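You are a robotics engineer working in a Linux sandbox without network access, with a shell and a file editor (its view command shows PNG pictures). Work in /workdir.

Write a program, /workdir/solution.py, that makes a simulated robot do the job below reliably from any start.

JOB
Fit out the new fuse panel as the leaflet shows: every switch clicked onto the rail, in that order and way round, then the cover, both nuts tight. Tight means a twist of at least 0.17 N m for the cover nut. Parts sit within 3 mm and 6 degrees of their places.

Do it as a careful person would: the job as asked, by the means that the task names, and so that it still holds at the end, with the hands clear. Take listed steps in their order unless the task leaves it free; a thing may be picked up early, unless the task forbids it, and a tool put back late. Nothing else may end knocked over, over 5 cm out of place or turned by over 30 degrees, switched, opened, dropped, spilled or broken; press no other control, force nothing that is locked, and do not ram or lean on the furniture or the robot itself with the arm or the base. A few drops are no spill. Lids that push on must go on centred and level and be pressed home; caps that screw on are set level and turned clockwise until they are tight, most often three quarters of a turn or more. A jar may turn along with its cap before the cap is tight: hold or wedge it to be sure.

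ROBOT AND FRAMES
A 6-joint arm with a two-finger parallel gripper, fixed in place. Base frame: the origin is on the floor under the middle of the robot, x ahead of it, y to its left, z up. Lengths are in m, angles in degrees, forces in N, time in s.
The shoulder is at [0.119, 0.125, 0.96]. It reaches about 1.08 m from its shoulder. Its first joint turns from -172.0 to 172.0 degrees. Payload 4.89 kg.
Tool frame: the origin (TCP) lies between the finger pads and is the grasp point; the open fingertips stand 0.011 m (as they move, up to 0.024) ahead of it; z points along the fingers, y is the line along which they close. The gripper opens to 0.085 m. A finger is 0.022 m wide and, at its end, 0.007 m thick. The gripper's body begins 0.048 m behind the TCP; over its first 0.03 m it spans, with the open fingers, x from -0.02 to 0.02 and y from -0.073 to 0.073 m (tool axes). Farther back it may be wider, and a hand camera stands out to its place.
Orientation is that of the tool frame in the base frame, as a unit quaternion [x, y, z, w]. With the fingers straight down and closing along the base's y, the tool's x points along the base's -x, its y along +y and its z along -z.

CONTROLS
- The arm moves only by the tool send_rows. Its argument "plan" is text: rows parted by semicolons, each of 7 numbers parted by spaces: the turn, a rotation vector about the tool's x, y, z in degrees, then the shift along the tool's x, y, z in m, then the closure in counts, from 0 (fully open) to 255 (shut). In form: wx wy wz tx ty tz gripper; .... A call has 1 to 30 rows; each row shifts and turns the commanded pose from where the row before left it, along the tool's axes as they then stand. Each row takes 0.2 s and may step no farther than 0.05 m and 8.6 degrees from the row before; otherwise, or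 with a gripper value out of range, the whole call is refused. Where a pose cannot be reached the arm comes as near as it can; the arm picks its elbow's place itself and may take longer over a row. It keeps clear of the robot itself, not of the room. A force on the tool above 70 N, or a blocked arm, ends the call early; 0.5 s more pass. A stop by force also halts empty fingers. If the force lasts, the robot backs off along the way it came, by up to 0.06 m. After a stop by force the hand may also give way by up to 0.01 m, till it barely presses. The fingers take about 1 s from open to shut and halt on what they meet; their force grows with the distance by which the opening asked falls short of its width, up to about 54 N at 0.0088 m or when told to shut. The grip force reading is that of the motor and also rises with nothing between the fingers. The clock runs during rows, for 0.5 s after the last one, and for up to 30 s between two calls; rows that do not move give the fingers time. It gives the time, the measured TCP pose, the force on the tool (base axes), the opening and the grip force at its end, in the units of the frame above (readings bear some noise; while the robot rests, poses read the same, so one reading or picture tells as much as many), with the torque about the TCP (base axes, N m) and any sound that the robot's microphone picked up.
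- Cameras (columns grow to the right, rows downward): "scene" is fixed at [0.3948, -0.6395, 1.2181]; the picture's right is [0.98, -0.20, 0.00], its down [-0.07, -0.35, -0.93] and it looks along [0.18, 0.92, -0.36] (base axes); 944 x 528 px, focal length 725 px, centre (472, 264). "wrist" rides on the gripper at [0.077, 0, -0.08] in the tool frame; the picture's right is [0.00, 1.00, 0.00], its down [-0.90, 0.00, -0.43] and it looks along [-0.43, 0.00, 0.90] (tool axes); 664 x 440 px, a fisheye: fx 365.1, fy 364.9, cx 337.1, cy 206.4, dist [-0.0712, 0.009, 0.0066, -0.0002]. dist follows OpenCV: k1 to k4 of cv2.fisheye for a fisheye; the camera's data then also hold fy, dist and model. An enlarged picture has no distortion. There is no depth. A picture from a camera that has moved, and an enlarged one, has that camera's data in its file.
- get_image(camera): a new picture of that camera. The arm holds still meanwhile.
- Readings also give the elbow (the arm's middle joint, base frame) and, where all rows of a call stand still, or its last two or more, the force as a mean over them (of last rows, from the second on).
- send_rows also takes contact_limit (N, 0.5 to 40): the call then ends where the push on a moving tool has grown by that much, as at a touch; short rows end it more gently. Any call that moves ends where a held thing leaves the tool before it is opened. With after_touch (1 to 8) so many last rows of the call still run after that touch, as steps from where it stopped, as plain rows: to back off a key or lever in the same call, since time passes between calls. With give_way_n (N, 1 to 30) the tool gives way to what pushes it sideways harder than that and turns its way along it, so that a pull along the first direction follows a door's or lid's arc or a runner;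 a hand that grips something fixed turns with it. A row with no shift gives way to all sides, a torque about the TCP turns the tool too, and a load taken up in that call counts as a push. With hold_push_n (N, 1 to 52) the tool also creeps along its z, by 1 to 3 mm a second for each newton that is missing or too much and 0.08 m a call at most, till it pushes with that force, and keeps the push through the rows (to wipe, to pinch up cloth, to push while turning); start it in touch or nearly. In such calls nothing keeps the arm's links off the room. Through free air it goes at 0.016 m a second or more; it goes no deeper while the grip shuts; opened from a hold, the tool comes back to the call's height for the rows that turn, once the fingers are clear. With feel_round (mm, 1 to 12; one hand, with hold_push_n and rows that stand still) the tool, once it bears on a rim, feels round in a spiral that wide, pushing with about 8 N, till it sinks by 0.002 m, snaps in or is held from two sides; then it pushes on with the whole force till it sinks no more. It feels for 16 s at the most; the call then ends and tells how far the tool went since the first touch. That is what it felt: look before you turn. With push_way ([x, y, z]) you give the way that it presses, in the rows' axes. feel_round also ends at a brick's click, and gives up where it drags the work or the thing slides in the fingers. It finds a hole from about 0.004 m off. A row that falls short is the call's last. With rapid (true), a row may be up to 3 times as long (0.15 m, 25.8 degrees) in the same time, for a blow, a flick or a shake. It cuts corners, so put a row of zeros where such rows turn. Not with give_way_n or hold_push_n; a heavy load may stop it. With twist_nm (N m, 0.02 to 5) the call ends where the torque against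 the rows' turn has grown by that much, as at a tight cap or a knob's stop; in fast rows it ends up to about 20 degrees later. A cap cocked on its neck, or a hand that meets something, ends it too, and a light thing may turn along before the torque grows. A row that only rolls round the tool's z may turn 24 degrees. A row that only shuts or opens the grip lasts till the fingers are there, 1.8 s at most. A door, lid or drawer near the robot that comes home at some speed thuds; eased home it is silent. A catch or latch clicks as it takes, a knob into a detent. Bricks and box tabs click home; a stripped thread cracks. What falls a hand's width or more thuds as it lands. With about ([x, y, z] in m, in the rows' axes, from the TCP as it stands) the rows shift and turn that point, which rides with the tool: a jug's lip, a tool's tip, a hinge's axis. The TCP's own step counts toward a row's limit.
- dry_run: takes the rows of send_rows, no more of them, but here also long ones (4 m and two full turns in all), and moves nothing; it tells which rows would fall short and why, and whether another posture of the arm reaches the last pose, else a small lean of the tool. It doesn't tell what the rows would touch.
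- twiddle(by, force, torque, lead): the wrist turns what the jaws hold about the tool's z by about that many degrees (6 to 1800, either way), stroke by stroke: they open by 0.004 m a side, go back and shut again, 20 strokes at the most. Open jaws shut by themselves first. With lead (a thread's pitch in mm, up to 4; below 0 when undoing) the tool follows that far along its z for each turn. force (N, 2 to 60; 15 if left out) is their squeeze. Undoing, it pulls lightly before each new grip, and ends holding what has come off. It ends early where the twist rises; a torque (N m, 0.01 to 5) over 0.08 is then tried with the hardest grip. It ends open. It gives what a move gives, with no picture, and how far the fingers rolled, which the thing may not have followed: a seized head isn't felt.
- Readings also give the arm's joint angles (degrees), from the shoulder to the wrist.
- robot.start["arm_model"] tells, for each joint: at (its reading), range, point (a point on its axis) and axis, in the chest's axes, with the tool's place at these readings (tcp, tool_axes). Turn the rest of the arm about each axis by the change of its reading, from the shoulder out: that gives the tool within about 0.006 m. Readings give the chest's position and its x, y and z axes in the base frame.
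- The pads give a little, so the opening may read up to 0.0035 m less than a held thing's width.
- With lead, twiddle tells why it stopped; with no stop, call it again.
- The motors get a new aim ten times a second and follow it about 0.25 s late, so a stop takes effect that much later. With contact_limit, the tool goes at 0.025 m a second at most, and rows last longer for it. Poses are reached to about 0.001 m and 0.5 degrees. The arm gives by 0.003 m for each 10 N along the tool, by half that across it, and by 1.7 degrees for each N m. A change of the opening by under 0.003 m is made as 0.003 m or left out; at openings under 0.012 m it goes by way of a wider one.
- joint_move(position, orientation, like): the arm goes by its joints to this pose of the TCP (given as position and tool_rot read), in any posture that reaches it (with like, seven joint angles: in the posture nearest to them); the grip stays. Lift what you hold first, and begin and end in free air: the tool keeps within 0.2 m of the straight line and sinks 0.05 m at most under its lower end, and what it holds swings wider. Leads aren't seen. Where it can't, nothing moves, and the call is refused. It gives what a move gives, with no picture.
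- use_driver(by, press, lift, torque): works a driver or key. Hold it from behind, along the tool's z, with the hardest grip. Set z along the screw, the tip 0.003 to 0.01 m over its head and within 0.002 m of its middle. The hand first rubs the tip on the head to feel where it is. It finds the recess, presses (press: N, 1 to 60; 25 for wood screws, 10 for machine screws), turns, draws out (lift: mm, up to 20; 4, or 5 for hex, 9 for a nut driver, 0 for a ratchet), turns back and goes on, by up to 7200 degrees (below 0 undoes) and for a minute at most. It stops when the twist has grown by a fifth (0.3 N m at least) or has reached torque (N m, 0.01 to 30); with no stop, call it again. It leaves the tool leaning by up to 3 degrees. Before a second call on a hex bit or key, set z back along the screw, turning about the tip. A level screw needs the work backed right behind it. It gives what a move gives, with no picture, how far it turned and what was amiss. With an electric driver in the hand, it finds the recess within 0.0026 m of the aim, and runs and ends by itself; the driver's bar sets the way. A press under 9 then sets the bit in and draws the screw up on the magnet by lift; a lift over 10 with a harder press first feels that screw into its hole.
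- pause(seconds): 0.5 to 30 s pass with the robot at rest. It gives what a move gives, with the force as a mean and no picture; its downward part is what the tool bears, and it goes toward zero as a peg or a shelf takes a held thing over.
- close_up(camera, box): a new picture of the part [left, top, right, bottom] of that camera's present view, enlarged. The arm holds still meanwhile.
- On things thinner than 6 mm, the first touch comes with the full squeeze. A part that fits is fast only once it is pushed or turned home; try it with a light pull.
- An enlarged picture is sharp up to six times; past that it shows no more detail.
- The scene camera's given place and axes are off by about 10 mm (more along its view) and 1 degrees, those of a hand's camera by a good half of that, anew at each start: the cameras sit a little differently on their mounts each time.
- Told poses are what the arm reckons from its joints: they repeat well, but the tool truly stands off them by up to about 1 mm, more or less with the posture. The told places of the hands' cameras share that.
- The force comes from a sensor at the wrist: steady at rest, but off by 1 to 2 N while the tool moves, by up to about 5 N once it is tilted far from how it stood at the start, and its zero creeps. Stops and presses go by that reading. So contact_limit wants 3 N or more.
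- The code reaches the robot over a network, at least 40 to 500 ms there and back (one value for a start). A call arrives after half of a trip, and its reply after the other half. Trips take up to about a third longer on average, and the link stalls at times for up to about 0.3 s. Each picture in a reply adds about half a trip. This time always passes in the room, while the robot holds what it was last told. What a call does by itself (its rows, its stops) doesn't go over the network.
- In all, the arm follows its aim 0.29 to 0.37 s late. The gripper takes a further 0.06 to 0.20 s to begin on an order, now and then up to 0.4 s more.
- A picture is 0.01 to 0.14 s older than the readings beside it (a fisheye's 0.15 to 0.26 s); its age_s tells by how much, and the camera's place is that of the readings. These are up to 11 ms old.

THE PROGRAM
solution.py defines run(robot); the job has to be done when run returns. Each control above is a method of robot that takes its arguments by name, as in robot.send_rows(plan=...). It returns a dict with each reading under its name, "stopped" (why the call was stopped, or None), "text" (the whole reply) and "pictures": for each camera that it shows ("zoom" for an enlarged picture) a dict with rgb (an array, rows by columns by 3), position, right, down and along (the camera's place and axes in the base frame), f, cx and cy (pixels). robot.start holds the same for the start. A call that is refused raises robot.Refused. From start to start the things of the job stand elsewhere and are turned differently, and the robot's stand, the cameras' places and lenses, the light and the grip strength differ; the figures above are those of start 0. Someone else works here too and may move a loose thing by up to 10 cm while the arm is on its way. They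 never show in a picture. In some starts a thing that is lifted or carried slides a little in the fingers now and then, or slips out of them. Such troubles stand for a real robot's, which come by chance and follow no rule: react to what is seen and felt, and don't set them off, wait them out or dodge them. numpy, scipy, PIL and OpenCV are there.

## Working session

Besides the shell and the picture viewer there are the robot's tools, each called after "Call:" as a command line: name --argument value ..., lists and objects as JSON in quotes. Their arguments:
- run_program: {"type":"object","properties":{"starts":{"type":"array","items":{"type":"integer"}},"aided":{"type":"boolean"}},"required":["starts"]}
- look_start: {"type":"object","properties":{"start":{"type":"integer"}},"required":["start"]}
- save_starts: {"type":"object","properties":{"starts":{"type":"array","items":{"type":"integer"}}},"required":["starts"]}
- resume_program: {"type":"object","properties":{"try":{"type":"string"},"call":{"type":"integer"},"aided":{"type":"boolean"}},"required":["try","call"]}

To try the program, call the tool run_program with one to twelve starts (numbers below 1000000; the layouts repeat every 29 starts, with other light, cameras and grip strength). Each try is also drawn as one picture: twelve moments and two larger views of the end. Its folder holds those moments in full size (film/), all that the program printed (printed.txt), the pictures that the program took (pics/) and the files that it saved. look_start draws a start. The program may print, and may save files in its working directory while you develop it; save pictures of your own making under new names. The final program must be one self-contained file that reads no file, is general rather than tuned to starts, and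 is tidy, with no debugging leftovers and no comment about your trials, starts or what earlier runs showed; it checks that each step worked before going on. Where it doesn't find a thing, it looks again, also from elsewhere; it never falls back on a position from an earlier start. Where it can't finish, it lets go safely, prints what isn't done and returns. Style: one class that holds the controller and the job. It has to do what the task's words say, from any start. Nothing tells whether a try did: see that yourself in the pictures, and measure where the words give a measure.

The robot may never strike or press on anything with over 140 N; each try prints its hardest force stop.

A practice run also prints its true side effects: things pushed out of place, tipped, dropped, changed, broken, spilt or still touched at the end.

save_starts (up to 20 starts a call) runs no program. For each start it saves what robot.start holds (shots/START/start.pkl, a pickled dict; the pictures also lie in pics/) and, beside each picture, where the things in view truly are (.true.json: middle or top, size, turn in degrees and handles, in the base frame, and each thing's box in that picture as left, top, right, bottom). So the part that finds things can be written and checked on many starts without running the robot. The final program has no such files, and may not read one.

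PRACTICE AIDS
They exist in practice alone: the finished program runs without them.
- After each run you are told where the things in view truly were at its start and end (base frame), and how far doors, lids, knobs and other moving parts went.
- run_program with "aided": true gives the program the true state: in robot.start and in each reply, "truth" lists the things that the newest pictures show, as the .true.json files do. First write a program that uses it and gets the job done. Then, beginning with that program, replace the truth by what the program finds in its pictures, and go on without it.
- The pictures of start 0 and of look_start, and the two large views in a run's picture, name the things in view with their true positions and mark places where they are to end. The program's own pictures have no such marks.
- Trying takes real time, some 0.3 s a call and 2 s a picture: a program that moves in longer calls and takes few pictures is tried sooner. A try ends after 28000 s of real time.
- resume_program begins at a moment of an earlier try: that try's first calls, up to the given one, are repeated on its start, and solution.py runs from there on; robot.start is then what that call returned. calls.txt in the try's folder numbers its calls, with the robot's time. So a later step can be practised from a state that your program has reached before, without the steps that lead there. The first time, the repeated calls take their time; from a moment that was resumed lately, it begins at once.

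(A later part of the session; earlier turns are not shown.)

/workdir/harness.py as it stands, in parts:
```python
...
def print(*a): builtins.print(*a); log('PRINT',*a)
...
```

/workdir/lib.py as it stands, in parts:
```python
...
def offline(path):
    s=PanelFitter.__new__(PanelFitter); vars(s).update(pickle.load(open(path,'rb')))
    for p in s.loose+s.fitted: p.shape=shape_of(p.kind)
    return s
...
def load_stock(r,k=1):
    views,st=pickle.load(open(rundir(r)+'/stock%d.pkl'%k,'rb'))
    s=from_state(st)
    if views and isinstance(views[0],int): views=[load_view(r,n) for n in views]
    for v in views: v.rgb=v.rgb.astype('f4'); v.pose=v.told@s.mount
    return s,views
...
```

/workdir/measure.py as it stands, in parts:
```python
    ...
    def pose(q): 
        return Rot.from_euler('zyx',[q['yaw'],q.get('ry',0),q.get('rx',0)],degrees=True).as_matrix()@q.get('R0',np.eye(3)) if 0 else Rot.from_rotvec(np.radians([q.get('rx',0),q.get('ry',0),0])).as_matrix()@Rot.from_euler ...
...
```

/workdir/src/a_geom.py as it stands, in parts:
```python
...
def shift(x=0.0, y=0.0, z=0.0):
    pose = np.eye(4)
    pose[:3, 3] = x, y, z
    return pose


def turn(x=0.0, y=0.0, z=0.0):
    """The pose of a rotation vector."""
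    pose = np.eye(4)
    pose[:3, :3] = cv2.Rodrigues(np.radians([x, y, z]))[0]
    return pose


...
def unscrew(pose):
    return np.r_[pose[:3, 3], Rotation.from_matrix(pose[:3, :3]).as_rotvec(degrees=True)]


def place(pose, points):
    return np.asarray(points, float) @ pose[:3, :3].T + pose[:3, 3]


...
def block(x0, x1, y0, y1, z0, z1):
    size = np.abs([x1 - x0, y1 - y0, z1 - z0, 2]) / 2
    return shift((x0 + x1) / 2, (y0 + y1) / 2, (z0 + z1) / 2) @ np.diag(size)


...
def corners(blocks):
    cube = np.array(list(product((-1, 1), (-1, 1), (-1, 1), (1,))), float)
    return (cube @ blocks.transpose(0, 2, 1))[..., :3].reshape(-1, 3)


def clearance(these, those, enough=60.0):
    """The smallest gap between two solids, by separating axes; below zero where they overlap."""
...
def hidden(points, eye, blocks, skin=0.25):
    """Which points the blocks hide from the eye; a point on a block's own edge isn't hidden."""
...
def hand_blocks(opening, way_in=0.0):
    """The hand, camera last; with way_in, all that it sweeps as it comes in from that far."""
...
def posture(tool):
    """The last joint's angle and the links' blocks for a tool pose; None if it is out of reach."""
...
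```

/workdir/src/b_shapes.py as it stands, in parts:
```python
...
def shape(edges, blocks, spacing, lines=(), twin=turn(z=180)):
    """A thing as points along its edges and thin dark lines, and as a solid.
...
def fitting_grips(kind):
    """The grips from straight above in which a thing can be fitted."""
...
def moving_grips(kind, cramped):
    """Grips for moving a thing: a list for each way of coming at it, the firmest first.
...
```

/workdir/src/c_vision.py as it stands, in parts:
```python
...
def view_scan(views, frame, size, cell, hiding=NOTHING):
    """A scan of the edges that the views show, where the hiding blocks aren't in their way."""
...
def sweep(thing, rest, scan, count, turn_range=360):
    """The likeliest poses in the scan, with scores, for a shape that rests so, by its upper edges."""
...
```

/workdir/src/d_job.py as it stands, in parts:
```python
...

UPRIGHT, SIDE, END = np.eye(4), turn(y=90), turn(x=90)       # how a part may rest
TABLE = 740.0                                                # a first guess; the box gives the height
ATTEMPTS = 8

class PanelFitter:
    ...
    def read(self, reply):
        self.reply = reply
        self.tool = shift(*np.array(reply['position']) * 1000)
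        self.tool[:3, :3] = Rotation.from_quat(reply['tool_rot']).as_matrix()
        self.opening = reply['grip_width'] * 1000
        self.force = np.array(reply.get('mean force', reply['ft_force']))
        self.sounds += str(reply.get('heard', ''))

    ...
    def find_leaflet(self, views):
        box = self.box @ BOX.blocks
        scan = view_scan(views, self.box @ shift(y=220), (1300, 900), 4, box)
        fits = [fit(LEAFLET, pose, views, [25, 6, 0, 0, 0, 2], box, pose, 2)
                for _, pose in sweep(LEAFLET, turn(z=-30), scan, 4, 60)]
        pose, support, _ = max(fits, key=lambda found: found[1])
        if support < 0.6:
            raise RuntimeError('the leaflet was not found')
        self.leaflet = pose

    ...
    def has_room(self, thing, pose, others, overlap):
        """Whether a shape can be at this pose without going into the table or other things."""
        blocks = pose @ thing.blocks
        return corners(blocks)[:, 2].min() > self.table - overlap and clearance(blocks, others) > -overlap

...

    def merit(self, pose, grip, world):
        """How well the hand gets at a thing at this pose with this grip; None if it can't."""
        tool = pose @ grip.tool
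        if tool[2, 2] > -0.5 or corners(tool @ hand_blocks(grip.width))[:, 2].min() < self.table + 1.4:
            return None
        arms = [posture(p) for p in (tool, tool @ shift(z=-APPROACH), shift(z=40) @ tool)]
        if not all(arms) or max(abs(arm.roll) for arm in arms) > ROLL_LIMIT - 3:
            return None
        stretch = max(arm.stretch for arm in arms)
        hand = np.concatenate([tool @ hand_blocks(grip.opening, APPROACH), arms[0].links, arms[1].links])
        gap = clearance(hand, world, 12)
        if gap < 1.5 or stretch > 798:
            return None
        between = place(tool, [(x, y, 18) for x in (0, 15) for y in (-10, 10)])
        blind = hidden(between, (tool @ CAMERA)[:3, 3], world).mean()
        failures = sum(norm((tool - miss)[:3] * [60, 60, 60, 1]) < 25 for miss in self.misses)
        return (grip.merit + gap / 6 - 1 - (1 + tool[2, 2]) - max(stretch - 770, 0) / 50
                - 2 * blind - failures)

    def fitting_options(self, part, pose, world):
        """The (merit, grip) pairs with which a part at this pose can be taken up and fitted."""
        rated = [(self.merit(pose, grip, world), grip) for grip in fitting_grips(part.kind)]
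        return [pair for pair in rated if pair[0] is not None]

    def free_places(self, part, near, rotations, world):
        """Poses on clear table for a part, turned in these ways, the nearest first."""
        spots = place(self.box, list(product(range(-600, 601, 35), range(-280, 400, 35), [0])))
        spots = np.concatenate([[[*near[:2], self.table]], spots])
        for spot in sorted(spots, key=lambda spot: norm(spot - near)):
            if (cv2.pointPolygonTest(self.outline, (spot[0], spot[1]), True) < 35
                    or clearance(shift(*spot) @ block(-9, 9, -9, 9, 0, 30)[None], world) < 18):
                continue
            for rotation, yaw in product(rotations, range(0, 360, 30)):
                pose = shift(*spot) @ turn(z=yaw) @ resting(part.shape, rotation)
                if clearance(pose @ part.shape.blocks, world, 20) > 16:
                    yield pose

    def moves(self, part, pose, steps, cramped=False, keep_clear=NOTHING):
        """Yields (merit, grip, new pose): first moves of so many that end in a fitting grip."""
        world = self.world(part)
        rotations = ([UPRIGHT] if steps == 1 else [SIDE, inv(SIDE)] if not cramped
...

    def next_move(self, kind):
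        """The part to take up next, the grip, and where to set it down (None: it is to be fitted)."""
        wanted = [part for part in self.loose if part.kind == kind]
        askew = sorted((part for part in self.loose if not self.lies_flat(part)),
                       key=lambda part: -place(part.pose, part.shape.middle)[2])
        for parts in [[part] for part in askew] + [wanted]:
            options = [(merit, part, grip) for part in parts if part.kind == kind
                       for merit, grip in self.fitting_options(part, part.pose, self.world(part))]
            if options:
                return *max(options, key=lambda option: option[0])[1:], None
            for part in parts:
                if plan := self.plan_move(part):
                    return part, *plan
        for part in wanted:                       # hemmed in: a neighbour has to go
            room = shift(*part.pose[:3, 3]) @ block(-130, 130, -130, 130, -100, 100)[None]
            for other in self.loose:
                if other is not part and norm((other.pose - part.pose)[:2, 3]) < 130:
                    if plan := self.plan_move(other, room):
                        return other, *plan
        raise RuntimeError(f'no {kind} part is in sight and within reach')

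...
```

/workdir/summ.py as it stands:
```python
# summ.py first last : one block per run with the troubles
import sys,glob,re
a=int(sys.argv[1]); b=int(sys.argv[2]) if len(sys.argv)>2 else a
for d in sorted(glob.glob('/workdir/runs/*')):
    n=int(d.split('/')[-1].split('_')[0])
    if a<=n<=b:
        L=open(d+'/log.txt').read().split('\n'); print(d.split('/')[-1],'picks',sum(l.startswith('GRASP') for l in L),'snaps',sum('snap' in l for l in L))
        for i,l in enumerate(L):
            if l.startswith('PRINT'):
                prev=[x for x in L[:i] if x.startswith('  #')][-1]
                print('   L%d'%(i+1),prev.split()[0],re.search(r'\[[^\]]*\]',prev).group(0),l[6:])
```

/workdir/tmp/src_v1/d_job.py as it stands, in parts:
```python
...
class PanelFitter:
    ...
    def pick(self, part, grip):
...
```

```bash
cd /workdir && python3 summ.py 32 | cut -c1-150 && for s in 12 14 17; do grep -n -B7 "slipped out" runs/032_start$s/log.txt | grep -vE "fit |CONFIRM" | cut -c1-210; done | head -120
```

```text
032_start12 picks 23 snaps 10
   L161 #115 [-473.8 -158.3  120.1] switch 2 (black): the black part is not where it was
   L327 #220 [132.3   0.5 186.4] switch 4 (grey): the grey part slipped out of the fingers
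   L416 #292 [ 258.5 -117.6  122.3] switch 4 (grey): the grey part is not where it was
   L458 #326 [ -0.6   0.6 107.7] switch 4 (grey): the grey part has shifted in the fingers
   L755 #491 [ 89.2   1.1 108.3] switch 9 (yellow): the yellow part has shifted in the fingers
   L762 #494 [245.4   2.1 188.8] switch 9 (yellow): the yellow part slipped out of the fingers
   L833 #566 [246.6   0.3 170.9] switch 10 (green): the green part slipped out of the fingers
   L1109 #801 [164.  -27.  136.4] starting the right nut: the nut part slipped out of the fingers
   L1122 #825 [ 405.1 -193.   385. ] starting the right nut: no nut part is in sight and within reach
   L1140 #900 [ 405.4 -192.9  384.5] starting the right nut: no nut part is in sight and within reach
   L1149 #916 [419.6 -67.1 296.2] starting the right nut: no nut part is in sight and within reach
   L1164 #976 [ 404.7 -193.8  384.7] starting the right nut: no nut part is in sight and within reach
   L1173 #997 [ 549.5 -385.7  424.6] starting the right nut: no nut part is in sight and within reach
   L1185 #1038 [ 405.  -193.1  384.4] starting the right nut: no nut part is in sight and within reach
   L1200 #1099 [ 405.  -194.   385.8] starting the right nut: no nut part is in sight and within reach
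   L1205 #1119 [ 550.3 -385.   424.2] Not done: starting the right nut, tightening the right nut
032_start14 picks 18 snaps 10
   L178 #123 [340.6 104.3 114.8] switch 4 (grey): the grey part slipped out of the fingers
   L183 #126 [340.3 104.4 154.3] switch 4 (grey): the leaflet was not found
   L212 #204 [327.8  96.1 172. ] switch 4 (grey): the grey part slipped out of the fingers
   L500 #384 [-153.8  -98.4  186. ] switch 8 (green): the green part slipped out of the fingers
   L505 #387 [-153.1  -98.2  226.2] switch 8 (green): the leaflet was not found
   L995 #801 [134.   -0.1 259.4] The panel is fitted out.
032_start15 picks 17 snaps 10
   L624 #350 [  44.5 -141.2   48.9] the cover: the cover part slipped out of the fingers
   L1016 #699 [135.1  -0.3 260. ] The panel is fitted out.
032_start16 picks 17 snaps 10
   L583 #327 [107.6   0.  175.1] switch 10 (green): the green part has shifted in the fingers
   L1093 #724 [134.3   0.1 259.8] The panel is fitted out.
032_start17 picks 24 snaps 10
   L233 #149 [-276.6  -76.3  110.7] switch 3 (grey): the grey part slipped out of the fingers
   L238 #152 [-276.6  -76.6  150.4] switch 3 (grey): the leaflet was not found
   L354 #262 [-269.2  -31.1  157.1] switch 4 (grey): the grey part slipped out of the fingers
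   L422 #328 [-301.4   27.3  163.2] switch 4 (grey): the grey part slipped out of the fingers
   L427 #331 [-301.    27.2  202.7] switch 4 (grey): the leaflet was not found
   L455 #397 [-232.6  117.4  185.7] switch 4 (grey): the grey part slipped out of the fingers
   L1076 #807 [-114.9   90.7  145.4] starting the right nut: the nut part slipped out of the fingers
   L1088 #831 [ 453.7 -193.7  384.6] starting the right nut: no nut part is in sight and within reach
   L1097 #847 [-122.7  118.5  295.6] starting the right nut: no nut part is in sight and within reach
   L1106 #867 [ 598.2 -385.9  424. ] starting the right nut: no nut part is in sight and within reach
   L1115 #887 [ 535.6 -288.6  425. ] starting the right nut: no nut part is in sight and within reach
   L1124 #909 [ 453.3 -194.4  424.9] starting the right nut: no nut part is in sight and within reach
   L1133 #930 [ 599.4 -385.1  424.4] starting the right nut: no nut part is in sight and within reach
   L1142 #950 [ 535.9 -288.6  424.4] starting the right nut: no nut part is in sight and within reach
   L1147 #971 [ 453.3 -193.4  424.3] Not done: starting the right nut, tightening the right nut
032_start18 picks 15 snaps 10
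   L920 #616 [134.   -0.1 259.9] The panel is fitted out.
323-  #217 t391 2  [278.5   1.1  70.7] lag [ 0.2 -0.   0.1] [-0.    0.    0.08] F [ 0.1 -0.4  0.5] w44.8    
324-  #218 t393 3 {'contact_limit': 40} [278.5   0.9  84.8] lag [ 0.2 -0.1  0.2] [ 0.06 -0.1   0.08] F [-0.1 -0.4 -1.4] w44.8    
325-  #219 t394 3  [278.4   0.9 110.4] lag [ 0.1 -0.2 -0.2] [-0.    0.    0.08] F [-0.2 -0.7 -0.8] w44.8    
326-  #220 t396 15  [132.3   0.5 186.4] lag [0. 0. 0.] [-0.  0. -0.] F [ 0.1 -0.4  0.1] w0.0 thud stopped in row 7: the held thing left the tool; th  
327:PRINT switch 4 (grey): the grey part slipped out of the fingers
--
755-PRINT switch 9 (yellow): the yellow part has shifted in the fingers
756-RECOVER #492
757-  #493 t862 5  [ 89.    0.7 147.6] lag [-0.3  0.3 -0.6] [-0.07  0.09 -0.21] F [ 0.  -0.6 -1.4] w44.8    
758-PLAN_MOVE #493 yellow
759-   plan 0.2s width 45 grip [   5.19    0.92   80.92   -0.57 -179.16    0.99] goal [240.     0.     0.     0.     0.    14.98]
760-SET_DOWN #493
761-  #494 t864 13  [245.4   2.1 188.8] lag [0. 0. 0.] [ 0.  0. -0.] F [ 0.4 -0.5  0.2] w4.3 thud stopped in row 9: the held thing left the tool; th  
762:PRINT switch 9 (yellow): the yellow part slipped out of the fingers
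--
826-  #561 t984 5 {'contact_limit': 6} [339.9  13.1  71. ] lag [0.2 0.1 0.4] [-0.19 -0.12  0.11] F [-0.1 -0.2  0.8] w54.0    
829-  #563 t986 2  [340.   13.1  71.3] lag [0.3 0.1 0.7] [-0.19 -0.12  0.11] F [-0.1 -0.4  1. ] w44.8    
830-  #564 t988 3 {'contact_limit': 40} [340.   13.4  84.5] lag [ 0.3  0.3 -0.1] [-0.19 -0.12  0.11] F [ 0.4 -0.6 -1. ] w44.8    
831-  #565 t989 3  [339.9  13.4 111.2] lag [0.2 0.4 0.6] [-0.19 -0.12  0.11] F [ 0.4 -0.6 -0.4] w44.8    
832-  #566 t991 11  [246.6   0.3 170.9] lag [0. 0. 0.] [ 0. -0.  0.] F [ 0.5 -0.5  0.4] w0.0  stopped in row 5: the held thing left the tool; th  
833:PRINT switch 10 (green): the green part slipped out of the fingers
--
1102-  #796 t1436 5 {'contact_limit': 6} [ 358.5 -207.1   29.9] lag [0.2 0.2 0.1] [-0.26  0.02 -0.05] F [ 0.6 -1.   0.8] w33.5    
1105-  #798 t1438 2  [ 358.5 -207.1   29.9] lag [0.2 0.2 0.1] [-0.26  0.02 -0.05] F [ 0.5 -0.9  0.8] w23.5    
1106-  #799 t1439 3 {'contact_limit': 40} [ 358.1 -207.1   44.5] lag [-0.2  0.1  0.7] [-0.26  0.02 -0.05] F [ 0.8 -0.6 -0.6] w23.5    
1107-  #800 t1440 3  [ 357.9 -207.2   69.9] lag [-0.4  0.   0.1] [-0.26  0.02 -0.05] F [ 0.2 -0.5 -0.2] w23.5    
1108-  #801 t1447 36  [164.  -27.  136.4] lag [0. 0. 0.] [-0.  0. -0.] F [ 0.7 -0.7  0.2] w0.0 thud stopped in row 30: the held thing left the tool; t  
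1109:PRINT starting the right nut: the nut part slipped out of the fingers
171-  #119 t215 4 {'contact_limit': 6} [341.4 103.7  75.2] lag [-0.1 -0.4 -0.3] [0.04 0.01 0.06] F [-0.8  0.4 -0.6] w54.0    
175-  #121 t218 2  [341.3 103.8  75.6] lag [-0.2 -0.4  0.1] [0.04 0.01 0.06] F [-0.7 -0.  -0.4] w44.8    
176-  #122 t219 3 {'contact_limit': 40} [341.1 103.7  90.3] lag [-0.4 -0.4  0.8] [0.04 0.01 0.06] F [-0.8 -0.4  1.7] w43.7    
177-  #123 t220 3  [340.6 104.3 114.8] lag [0. 0. 0.] [ 0. -0. -0.] F [-0.1  0.5 -0.7] w0.0  stopped in row 2: the held thing left the tool; th  
178:PRINT switch 4 (grey): the grey part slipped out of the fingers
--
207-  #201 t381 2  [337.4 111.4  76. ] lag [-0.5  0.   0.5] [-0.05 -0.06  0.12] F [ 0.1  0.6 -0.4] w44.8    
208-  #202 t382 3 {'contact_limit': 40} [337.6 111.3  89.5] lag [-0.3 -0.  -0. ] [-0.05 -0.06  0.12] F [-1.1  0.6 -2. ] w44.8    
209-  #203 t384 3  [337.6 111.4 115.5] lag [-0.3  0.1 -0. ] [-0.05 -0.06  0.12] F [ 0.   0.6 -0.9] w44.8    
210-SET_DOWN #203
211-  #204 t388 52  [327.8  96.1 172. ] lag [0. 0. 0.] [ 0. -0. -0.] F [-0.   0.3 -0.1] w14.8 thud stopped in row 18: the held thing left the tool; t  
212:PRINT switch 4 (grey): the grey part slipped out of the fingers
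--
496-  #381 t706 2  [-196.8 -117.4   70.6] lag [-0.3 -0.4  0. ] [-0.06  0.1  -0.14] F [-0.6  0.4  0.2] w44.8    
497-  #382 t707 3 {'contact_limit': 40} [-195.8 -117.1   84.4] lag [ 0.7 -0.1 -0.2] [-0.06  0.1  -0.14] F [-0.6  0.7 -1.2] w44.8    
498-  #383 t709 3  [-195.9 -117.1  110.3] lag [ 0.6 -0.1 -0.3] [-0.06  0.1  -0.14] F [-1.5  0.2 -1.2] w44.8    
499-  #384 t710 15  [-153.8  -98.4  186. ] lag [0. 0. 0.] [-0. -0. -0.] F [-1.8  0.1  0.1] w11.0  stopped in row 5: the held thing left the tool; th  
500:PRINT switch 8 (green): the green part slipped out of the fingers
230-  #147 t289 2  [-276.6  -77.    70.9] lag [0.2 0.1 0.3] [ 0.28  0.2  -0.36] F [-0.9  0.   1. ] w45.2    
231-  #148 t291 3 {'contact_limit': 40} [-276.6  -76.8   84.5] lag [ 0.2  0.4 -0.1] [ 0.19  0.13 -0.36] F [-1.   0.4 -1.2] w45.2    
232-  #149 t292 3  [-276.6  -76.3  110.7] lag [0. 0. 0.] [-0.  0.  0.] F [-0.9  0.   0.3] w24.8  stopped in row 3: the held thing left the tool; th  
233:PRINT switch 3 (grey): the grey part slipped out of the fingers
--
349-  #259 t519 2  [-316.8   -8.5   25.5] lag [ 0.4  0.4 -0. ] [ 0.26 -0.21  0.27] F [ 0.5 -0.6 -0.2] w44.8    
350-  #260 t520 3 {'contact_limit': 40} [-317.    -9.1   39.5] lag [ 0.2 -0.2 -0. ] [ 0.09 -0.06  0.11] F [ 0.4 -0.8 -1.7] w44.8    
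351-  #261 t522 3  [-317.    -8.9   65.3] lag [ 0.2  0.1 -0.2] [ 0.09 -0.06  0.11] F [ 1.  0. -2.] w44.8    
352-SET_DOWN #261
353-  #262 t526 21  [-269.2  -31.1  157.1] lag [0. 0. 0.] [ 0. -0. -0.] F [-2.4 -0.7  0.8] w15.2  stopped in row 17: the held thing left the tool; t  
354:PRINT switch 4 (grey): the grey part slipped out of the fingers
--
417-  #325 t658 2  [-277.1  -29.4   27.5] lag [-0.1 -0.2 -0.2] [-0.05  0.13  0.17] F [-0.8 -0.9  0.9] w44.8    
418-  #326 t659 3 {'contact_limit': 40} [-277.4  -29.2   41.5] lag [-0.3 -0.  -0.2] [-0.18  0.17  0.13] F [-1.6 -0.8  0. ] w44.8    
419-  #327 t661 3  [-277.3  -29.4   66.9] lag [-0.2 -0.2 -0.8] [-0.18  0.17  0.13] F [-0.9 -0.9 -0.6] w44.8    
420-SET_DOWN #327
421-  #328 t665 24  [-301.4   27.3  163.2] lag [0. 0. 0.] [-0. -0.  0.] F [ 1.7 -0.8 -0.8] w14.4 thud stopped in row 18: the held thing left the tool; t  
422:PRINT switch 4 (grey): the grey part slipped out of the fingers
--
451-  #394 t806 2  [-275.8  138.2   71. ] lag [ 0.3 -0.4  0.4] [ 0.1   0.05 -0.05] F [-1.4 -0.8  0.7] w44.8    
452-  #395 t808 3 {'contact_limit': 40} [-276.1  137.9   84.5] lag [-0.  -0.8 -0.1] [ 0.1   0.05 -0.05] F [-2.1 -0.4 -1.8] w44.8    
453-  #396 t809 3  [-276.   138.4  111.3] lag [ 0.1 -0.2  0.7] [ 0.1   0.05 -0.05] F [-1.4 -0.7 -0.8] w44.8    
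454-  #397 t811 33  [-232.6  117.4  185.7] lag [0. 0. 0.] [ 0. -0. -0.] F [-1.8 -0.2 -0.1] w13.6 thud stopped in row 7: the held thing left the tool; th  
455:PRINT switch 4 (grey): the grey part slipped out of the fingers
--
1069-  #802 t1656 5 {'contact_limit': 6} [-171.8  112.2   29.9] lag [-0.1  0.8  0.2] [-0.11  0.03  0.03] F [-1.3 -0.8  0.7] w33.2    
1072-  #804 t1658 2  [-171.9  112.3   30.2] lag [-0.2  0.9  0.5] [-0.11  0.03  0.03] F [-1.1 -0.9  0.8] w23.6    
1073-  #805 t1659 3 {'contact_limit': 40} [-172.   112.    43.6] lag [-0.4  0.6 -0.1] [-0.11  0.03  0.03] F [-1.  -1.3 -0.1] w23.6    
1074-  #806 t1661 3  [-171.2  111.5   69.9] lag [0.4 0.1 0.2] [-0.   -0.    0.03] F [-1.7 -1.   0.3] w23.6    
1075-  #807 t1663 25  [-114.9   90.7  145.4] lag [0. 0. 0.] [ 0.  0. -0.] F [-2.1 -1.   0.1] w0.0 thud stopped in row 7: the held thing left the tool; th  
1076:PRINT starting the right nut: the nut part slipped out of the fingers
```

```bash
cd /workdir && for s in 12 17; do grep -nE "^(STEP|PRINT|INJECT|STOCK|ABOUT|   adopt|   plan|REACH|GRASP|SET_DOWN)" runs/032_start$s/log.txt | sed -n '/STEP.*starting the right/,$p' | cut -c1-200 | head -32; done
```

```text
1093:STEP #791 starting the right nut
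1094:REACH #791 nut
1100:GRASP #794 nut
1109:PRINT starting the right nut: the nut part slipped out of the fingers
1114:   adopt 0s []
1115:   adopt 1s []
1117:ABOUT #839 7 [172. -35. 113.]
1118:   adopt 2s [('nut', [397.0, -75.0, 12.0])]
1119:STOCK 31.6s mount [-4.71  5.25 14.17  0.03 -0.18  0.01] box [685.27 403.47 739.84] missing []
1121:   plan 392.4s NONE
1122:PRINT starting the right nut: no nut part is in sight and within reach
1126:   adopt 0s []
1127:   adopt 1s []
1129:   adopt 0s []
1130:   adopt 1s []
1132:   adopt 0s []
1133:   adopt 1s []
1135:ABOUT #914 7 [397. -75.  12.]
1136:   adopt 2s [('nut', [397.0, -75.0, 12.0])]
1137:STOCK 86.3s mount [-4.71  5.25 14.17  0.03 -0.18  0.01] box [685.27 403.47 739.84] missing []
1139:   plan 378.1s NONE
1140:PRINT starting the right nut: no nut part is in sight and within reach
1144:   adopt 0s []
1145:   adopt 1s [('nut', [397.0, -75.0, 11.0])]
1146:STOCK 3.6s mount [-4.71  5.25 14.17  0.03 -0.18  0.01] box [685.27 403.47 739.84] missing []
1148:   plan 400.2s NONE
1149:PRINT starting the right nut: no nut part is in sight and within reach
1153:   adopt 0s []
1154:   adopt 1s []
1156:   adopt 0s []
1157:   adopt 1s []
1159:   adopt 0s []
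1060:STEP #797 starting the right nut
1061:REACH #797 nut
1067:GRASP #800 nut
1076:PRINT starting the right nut: the nut part slipped out of the fingers
1081:   adopt 0s []
1082:   adopt 1s [('nut', [-179.0, 101.0, 14.0])]
1084:ABOUT #845 7 [-135.   98.  122.]
1085:STOCK 24.8s mount [ 2.18 -2.62  1.29  0.17 -0.08  0.25] box [651.21 438.07 740.07] missing []
1087:   plan 2.3s NONE
1088:PRINT starting the right nut: no nut part is in sight and within reach
1092:   adopt 0s []
1093:   adopt 1s [('nut', [-179.0, 101.0, 14.0])]
1094:STOCK 3.6s mount [ 2.18 -2.62  1.29  0.17 -0.08  0.25] box [651.21 438.07 740.07] missing []
1096:   plan 0.2s NONE
1097:PRINT starting the right nut: no nut part is in sight and within reach
1101:   adopt 0s []
1102:   adopt 2s [('nut', [-179.0, 101.0, 14.0])]
1103:STOCK 4.1s mount [ 2.18 -2.62  1.29  0.17 -0.08  0.25] box [651.21 438.07 740.07] missing []
1105:   plan 0.2s NONE
1106:PRINT starting the right nut: no nut part is in sight and within reach
1110:   adopt 0s []
1111:   adopt 1s [('nut', [-179.0, 101.0, 14.0])]
1112:STOCK 3.4s mount [ 2.18 -2.62  1.29  0.17 -0.08  0.25] box [651.21 438.07 740.07] missing []
1114:   plan 0.2s NONE
1115:PRINT starting the right nut: no nut part is in sight and within reach
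1119:   adopt 0s []
1120:   adopt 1s [('nut', [-179.0, 101.0, 14.0])]
1121:STOCK 3.4s mount [ 2.18 -2.62  1.29  0.17 -0.08  0.25] box [651.21 438.07 740.07] missing []
1123:   plan 0.2s NONE
1124:PRINT starting the right nut: no nut part is in sight and within reach
1128:   adopt 0s []
1129:   adopt 1s [('nut', [-179.0, 101.0, 14.0])]
```

```bash
cd /workdir && ls runs/032_start12/state_rec* runs/032_start17/state_rec* | xargs -n1 basename | tr '\n' ' '; cat > tmp/t4.py <<'E'
exec(open('/workdir/lib.py').read())
s=offline('/workdir/runs/032_start12/state_recover_%s.pkl'%sorted(int(f[:-4].split('_')[-1]) for f in glob.glob('/workdir/runs/032_start12/state_recover_*'))[-1])
p=s.loose[0]; print(unscrew(inv(s.box)@p.pose),p.pose[2,:3],corners(p.pose@NUT.blocks)[:,2].min()-s.table)
world=s.world(p)
def low(pose,g): return corners(pose@g.tool@hand_blocks(g.width))[:,2].min()
for cr in (False,True):
    n=0
    for group in moving_grips('nut',cr):
        if (group[0].tool)[2,2]<-.5 and (p.pose@group[0].tool)[2,2]<-.5:
            print(cr,group[0].width,'z %.2f %.2f'%(group[0].tool[2,2],(p.pose@group[0].tool)[2,2]),[(round(float(g.merit),1),round(float(low(p.pose,g)-s.table),1),round(float(low(np.eye(4),g)),1),s.merit(p.pose,g,world) is not None) for g in group if low(np.eye(4),g)>1.4 and low(p.pose,g)-s.table>1.4][:3],len(group))
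E
python3 tmp/t4.py | head -70
```

```text
state_recover_1015.pkl state_recover_1057.pkl state_recover_1118.pkl state_recover_116.pkl state_recover_220.pkl state_recover_293.pkl state_recover_327.pkl state_recover_492.pkl state_recover_494.pkl state_recover_566.pkl state_recover_801.pkl state_recover_839.pkl state_recover_914.pkl state_recover_934.pkl state_recover_995.pkl state_recover_149.pkl state_recover_171.pkl state_recover_262.pkl state_recover_328.pkl state_recover_350.pkl state_recover_397.pkl state_recover_807.pkl state_recover_845.pkl state_recover_865.pkl state_recover_885.pkl state_recover_907.pkl state_recover_928.pkl state_recover_948.pkl state_recover_970.pkl [397.25 -74.9   10.95 -33.01  85.54  33.01] [-1. -0.  0.] 1.7192570567203802e-06
False 24 z -0.64 -0.77 [] 7
False 24 z -0.64 -0.77 [] 7
False 24 z -0.77 -0.64 [] 7
False 24 z -0.77 -0.64 [] 7
False 24 z -0.87 -0.50 [] 7
False 24 z -0.87 -0.50 [] 7
False 24 z -0.64 -0.66 [] 7
False 24 z -0.64 -0.66 [] 7
False 24 z -0.77 -0.56 [] 7
False 24 z -0.77 -0.56 [] 7
False 24 z -0.77 -0.56 [] 7
False 24 z -0.77 -0.56 [] 7
False 24 z -0.64 -0.66 [] 7
False 24 z -0.64 -0.66 [] 7
False 24 z -0.50 -0.75 [] 7
False 24 z -0.50 -0.75 [] 7
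True 24 z -0.64 -0.77 [] 61
True 24 z -0.64 -0.77 [(-1.2, 1.9, 2.4, False)] 61
True 24 z -0.77 -0.64 [(-1.2, 2.5, 1.4, False)] 55
True 24 z -0.77 -0.64 [] 55
True 24 z -0.87 -0.50 [(-1.2, 1.4, 3.0, False), (-1.2, 4.0, 1.5, False)] 55
True 24 z -0.87 -0.50 [] 55
True 24 z -0.64 -0.66 [] 61
True 24 z -0.64 -0.66 [] 61
True 24 z -0.77 -0.56 [] 55
True 24 z -0.77 -0.56 [] 55
True 24 z -0.77 -0.56 [] 55
True 24 z -0.77 -0.56 [] 55
True 24 z -0.64 -0.66 [] 61
True 24 z -0.64 -0.66 [] 61
True 24 z -0.50 -0.75 [] 54
True 24 z -0.50 -0.75 [] 54
```

```bash
cd /workdir && cat > tmp/t3.py <<'E'
exec(open('/workdir/lib.py').read())
for r in ('32_14','32_17','32_12'):
  for k in range(1,7):
    try: s,views=load_stock(r,k)
    except Exception as e: break
    box=s.box@BOX.blocks
    q=fit(LEAFLET,s.leaflet,views,[6,6,0,0,0,2],box,s.leaflet,2)
    scan = view_scan(views, s.box @ shift(y=220), (1300, 900), 4, box); out=[]
    for sc,pose in sweep(LEAFLET, turn(z=-30), scan, 4, 60):
        f=fit(LEAFLET, pose, views, [25, 6, 0, 0, 0, 2], box, pose, 2); out.append((round(float(sc),2),unscrew(inv(s.leaflet)@pose)[[0,1,5]].round().tolist(),round(float(f[1]),2)))
    print(r,k,s.surveys%3,len(views),round(q[1],2),q[2],unscrew(inv(s.box)@s.leaflet)[[0,1,5]].round(),out)
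E
python3 tmp/t3.py
```

```text
32_14 1 1 9 0.95 247 [ 51. 173.   4.] [(0.49, [-5.0, -2.0, 1.0], 0.95), (0.48, [11.0, 0.0, 1.0], 0.95), (0.48, [-63.0, -78.0, -4.0], 0.56), (0.47, [-25.0, -1.0, 1.0], 0.95)]
32_14 2 2 9 0.97 257 [ 52. 173.   4.] [(0.48, [-40.0, -80.0, -4.0], 0.42), (0.48, [-80.0, -77.0, -4.0], 0.51), (0.48, [-24.0, -81.0, -6.0], 0.44), (0.47, [-60.0, -78.0, -4.0], 0.51)]
32_14 3 0 9 0.95 242 [ 52. 173.   4.] [(0.52, [-6.0, -2.0, -1.0], 0.95), (0.51, [14.0, -4.0, -1.0], 0.95), (0.49, [-22.0, -1.0, 1.0], 0.95), (0.49, [30.0, -1.0, 1.0], 0.95)]
32_14 4 1 9 0.96 259 [ 52. 173.   4.] [(0.5, [-64.0, -78.0, -4.0], 0.51), (0.5, [-24.0, -81.0, -4.0], 0.45), (0.5, [-44.0, -80.0, -4.0], 0.51), (0.5, [-6.0, -2.0, 0.0], 0.96)]
32_14 5 2 9 0.97 257 [ 52. 173.   4.] [(0.49, [-72.0, -77.0, -6.0], 0.42), (0.48, [-40.0, -80.0, -4.0], 0.41), (0.48, [-20.0, -81.0, -4.0], 0.41), (0.46, [-88.0, -76.0, -4.0], 0.41)]
32_14 6 0 9 0.95 241 [ 52. 173.   4.] [(0.52, [-2.0, -2.0, -1.0], 0.95), (0.5, [14.0, 0.0, -1.0], 0.95), (0.49, [-18.0, -1.0, 1.0], 0.95), (0.48, [34.0, -1.0, -1.0], 0.95)]
32_17 1 1 9 0.96 209 [-16. 202. -11.] [(0.4, [-2.0, -1.0, -1.0], 0.97), (0.39, [18.0, -1.0, -1.0], 0.97), (0.38, [-23.0, -1.0, -1.0], 0.97), (0.37, [39.0, -1.0, -1.0], 0.97)]
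32_17 2 2 9 0.97 185 [-15. 202. -11.] [(0.41, [15.0, -111.0, 12.0], 0.46), (0.41, [-20.0, -119.0, 10.0], 0.36), (0.41, [55.0, -103.0, 12.0], 0.44), (0.4, [-40.0, -123.0, 10.0], 0.34)]
32_17 3 0 9 0.96 177 [-15. 202. -11.] [(0.4, [-3.0, -1.0, -1.0], 0.96), (0.39, [13.0, -2.0, 1.0], 0.96), (0.38, [-23.0, -1.0, -1.0], 0.96), (0.37, [11.0, -112.0, 12.0], 0.51)]
32_17 4 1 9 0.98 211 [-15. 202. -12.] [(0.41, [-3.0, -1.0, -1.0], 0.98), (0.4, [18.0, -1.0, -1.0], 0.98), (0.38, [-23.0, -1.0, -1.0], 0.98), (0.37, [38.0, -1.0, -1.0], 0.98)]
32_17 5 2 9 0.97 185 [-15. 202. -11.] [(0.44, [-28.0, -120.0, 10.0], 0.44), (0.42, [-55.0, -126.0, 10.0], 0.44), (0.42, [12.0, -112.0, 10.0], 0.45), (0.41, [55.0, -104.0, 12.0], 0.48)]
32_17 6 0 9 0.97 179 [-15. 202. -11.] [(0.4, [-3.0, -1.0, -1.0], 0.96), (0.39, [-40.0, -119.0, 10.0], 0.46), (0.39, [17.0, -1.0, -1.0], 0.96), (0.38, [-111.0, -133.0, 12.0], 0.35)]
32_12 1 1 9 0.76 155 [ 82. 189.   8.] [(0.41, [0.0, 1.0, 0.0], 0.98), (0.41, [16.0, -1.0, -1.0], 0.98), (0.4, [-16.0, -0.0, 0.0], 0.98), (0.4, [-163.0, -73.0, -9.0], 0.33)]
32_12 2 2 9 0.98 156 [ 81. 188.   8.] [(0.41, [1.0, 2.0, 0.0], 0.98), (0.41, [17.0, -0.0, -1.0], 0.98), (0.4, [-15.0, 0.0, -1.0], 0.98), (0.39, [33.0, -2.0, -1.0], 0.98)]
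32_12 3 0 9 0.98 165 [ 81. 188.   8.] [(0.41, [-4.0, -1.0, 0.0], 0.98), (0.41, [13.0, 1.0, 0.0], 0.98), (0.39, [-19.0, 1.0, 0.0], 0.98), (0.39, [33.0, 2.0, 0.0], 0.98)]
32_12 4 1 9 0.98 185 [ 82. 188.   8.] [(0.42, [1.0, 2.0, 0.0], 0.98), (0.41, [17.0, -0.0, -1.0], 0.98), (0.41, [-16.0, 0.0, 0.0], 0.98), (0.39, [-187.0, -69.0, -9.0], 0.3)]
32_12 5 2 9 0.98 156 [ 81. 188.   8.] [(0.41, [5.0, 2.0, 0.0], 0.98), (0.4, [-11.0, -0.0, 0.0], 0.98), (0.4, [21.0, -1.0, 0.0], 0.98), (0.38, [37.0, -3.0, 0.0], 0.98)]
32_12 6 0 9 0.98 165 [ 82. 188.   8.] [(0.41, [-4.0, -1.0, 0.0], 0.98), (0.41, [13.0, 0.0, 0.0], 0.98), (0.4, [-20.0, 1.0, 0.0], 0.98), (0.39, [33.0, 2.0, 0.0], 0.98)]
```

```bash
cd /workdir && cp -r src tmp/src_v2 && python3 - <<'E'
p='src/d_job.py'; s=open(p).read()
old=s[s.index("        fits = [fit(LEAFLET, pose, views"):s.index("        if support < 0.6:\n            raise RuntimeError('the leaflet")]
s=s.replace(old,'''        guesses = (pose for _, pose in sweep(LEAFLET, turn(z=-30), scan, 80, 60)
                   if self.has_room(LEAFLET, pose, box, 8))
        fits = [fit(LEAFLET, pose, views, [25, 6, 0, 0, 0, 2], box, pose, 2) for pose in islice(guesses, 12)]
        pose, support, _ = max(fits, key=lambda found: found[1], default=(None, 0, 0))
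''')
s=s.replace("UPRIGHT, SIDE, END = np.eye(4), turn(y=90), turn(x=90)       # how a part may rest\n","")
s=s.replace("ATTEMPTS = 8","ATTEMPTS = 12")
old=s[s.index("    def merit(self, pose, grip, world):"):s.index("    def next_move(self, kind):")]
new='''    def merit(self, pose, grip, world):
        """How well the hand gets at a thing at this pose with this grip; None if it can't."""
        if not from_above(shift(z=-self.table) @ pose, grip):
            return None
        tool = pose @ grip.tool
        arms = [posture(p) for p in (tool, tool @ shift(z=-APPROACH), shift(z=40) @ tool)]
        if not all(arms) or max(abs(arm.roll) for arm in arms) > ROLL_LIMIT - 3:
            return None
        stretch = max(arm.stretch for arm in arms)
        hand = np.concatenate([tool @ hand_blocks(grip.opening, APPROACH), arms[0].links, arms[1].links])
        gap = clearance(hand, world, 12)
        if gap < 1.5 or stretch > 798:
            return None
        between = place(tool, [(x, y, 18) for x in (0, 15) for y in (-10, 10)])
        blind = hidden(between, (tool @ CAMERA)[:3, 3], world).mean()
        failures = sum(norm((tool - miss)[:3] * [60, 60, 60, 1]) < 25 for miss in self.misses)
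        return (grip.merit + gap / 6 - 1 - (1 + tool[2, 2]) - max(stretch - 770, 0) / 50
                - 2 * blind - failures)

    def rated(self, pose, grips, world):
        """Yields (merit, grip) for those of the grips that get at a thing at this pose."""
        for grip in grips:
            if (merit := self.merit(pose, grip, world)) is not None:
                yield merit, grip

    def free_spots(self, near, world):
        """Clear spots on the table, the nearest first."""
        spots = place(self.box, list(product(range(-600, 601, 35), range(-280, 400, 35), [0])))
        for spot in sorted([np.r_[near[:2], self.table], *spots], key=lambda spot: norm(spot - near)):
            if (cv2.pointPolygonTest(self.outline, (spot[0], spot[1]), True) > 35
                    and clearance(shift(*spot) @ block(-9, 9, -9, 9, 0, 30)[None], world) > 18):
                yield spot

    def moves(self, part, pose, steps, cramped=False, keep_clear=NOTHING):
        """Yields (merit, grip, new pose): first moves of so many that end in a fitting grip."""
        world, choices = self.world(part), []
        for rest, groups in ways_to_set_down(part.shape, cramped)[:1 if steps == 1 else None]:
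            if part is self.held and pose is part.pose:
                picks = [(0, SimpleNamespace(**{**vars(self.grip), 'tool': inv(self.in_hand)}))]
            else:
                picks = [pick for group in groups for pick in islice(self.rated(pose, group, world), 1)]
            choices += [(rest, sorted(picks, key=lambda pick: -pick[0])[:14])] * bool(picks)
        taken = np.concatenate([world, keep_clear])
        for spot in self.free_spots(place(pose, part.shape.middle), taken) if choices else ():
            for (rest, picks), yaw in product(choices, range(0, 360, 30)):
                goal = shift(*spot) @ turn(z=yaw) @ rest
                if clearance(goal @ part.shape.blocks, taken, 20) < 16:
                    continue
                both = [(pick + put, grip) for pick, grip in picks for put, _ in self.rated(goal, [grip], world)]
                then = both and (list(self.rated(goal, fitting_grips(part.kind), world)) if steps == 1
                                 else list(islice(self.moves(part, goal, steps - 1), 1)))
                if then:
                    merit, grip = max(both, key=lambda pair: pair[0])
                    change = unscrew(inv(pose) @ goal)
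                    effort = norm(change[:3]) / 300 + norm(change[3:]) / 200
                    yield merit + max(option[0] for option in then) - effort - 1.5, grip, goal

    def plan_move(self, part, keep_clear=NOTHING):
        """A grip and a new pose that bring a part nearer to being fitted; None if there are none."""
        plans = []
        for cramped, steps, count in ((False, 1, 40), (False, 2, 8), (True, 1, 40), (True, 2, 8), (True, 3, 2)):
            if not plans or (not cramped and max(plan[0] for plan in plans) < -4):
                plans += islice(self.moves(part, part.pose, steps, cramped, keep_clear), count)
        return max(plans, key=lambda plan: plan[0])[1:] if plans else None

'''
s=s.replace(old,new)
s=s.replace("for merit, grip in self.fitting_options(part, part.pose, self.world(part))]","for merit, grip in self.rated(part.pose, fitting_grips(kind), self.world(part))]")
open(p,'w').write(s)
E
grep -n "def set_down" -A 12 src/d_job.py
```

```text
539:    def set_down(self, pose):
540-        part = self.held
541-        self.travel(shift(z=35) @ pose @ inv(self.in_hand))
542-        for height in (9, 4):
543-            if self.measure_held(self.picture()):
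544-                self.move(shift(z=height) @ pose @ inv(self.in_hand))
545-        self.move(shift(z=-6) @ pose @ inv(self.in_hand), 1.5, contact_limit=4)
546-        part.pose = pose
547-        self.let_go(self.grip.opening)
548-        self.confirm(part)
549-
550-    def fetch(self, kind):
551-        """Takes up a part of this kind in a fitting grip, first setting it upright if need be."""
```

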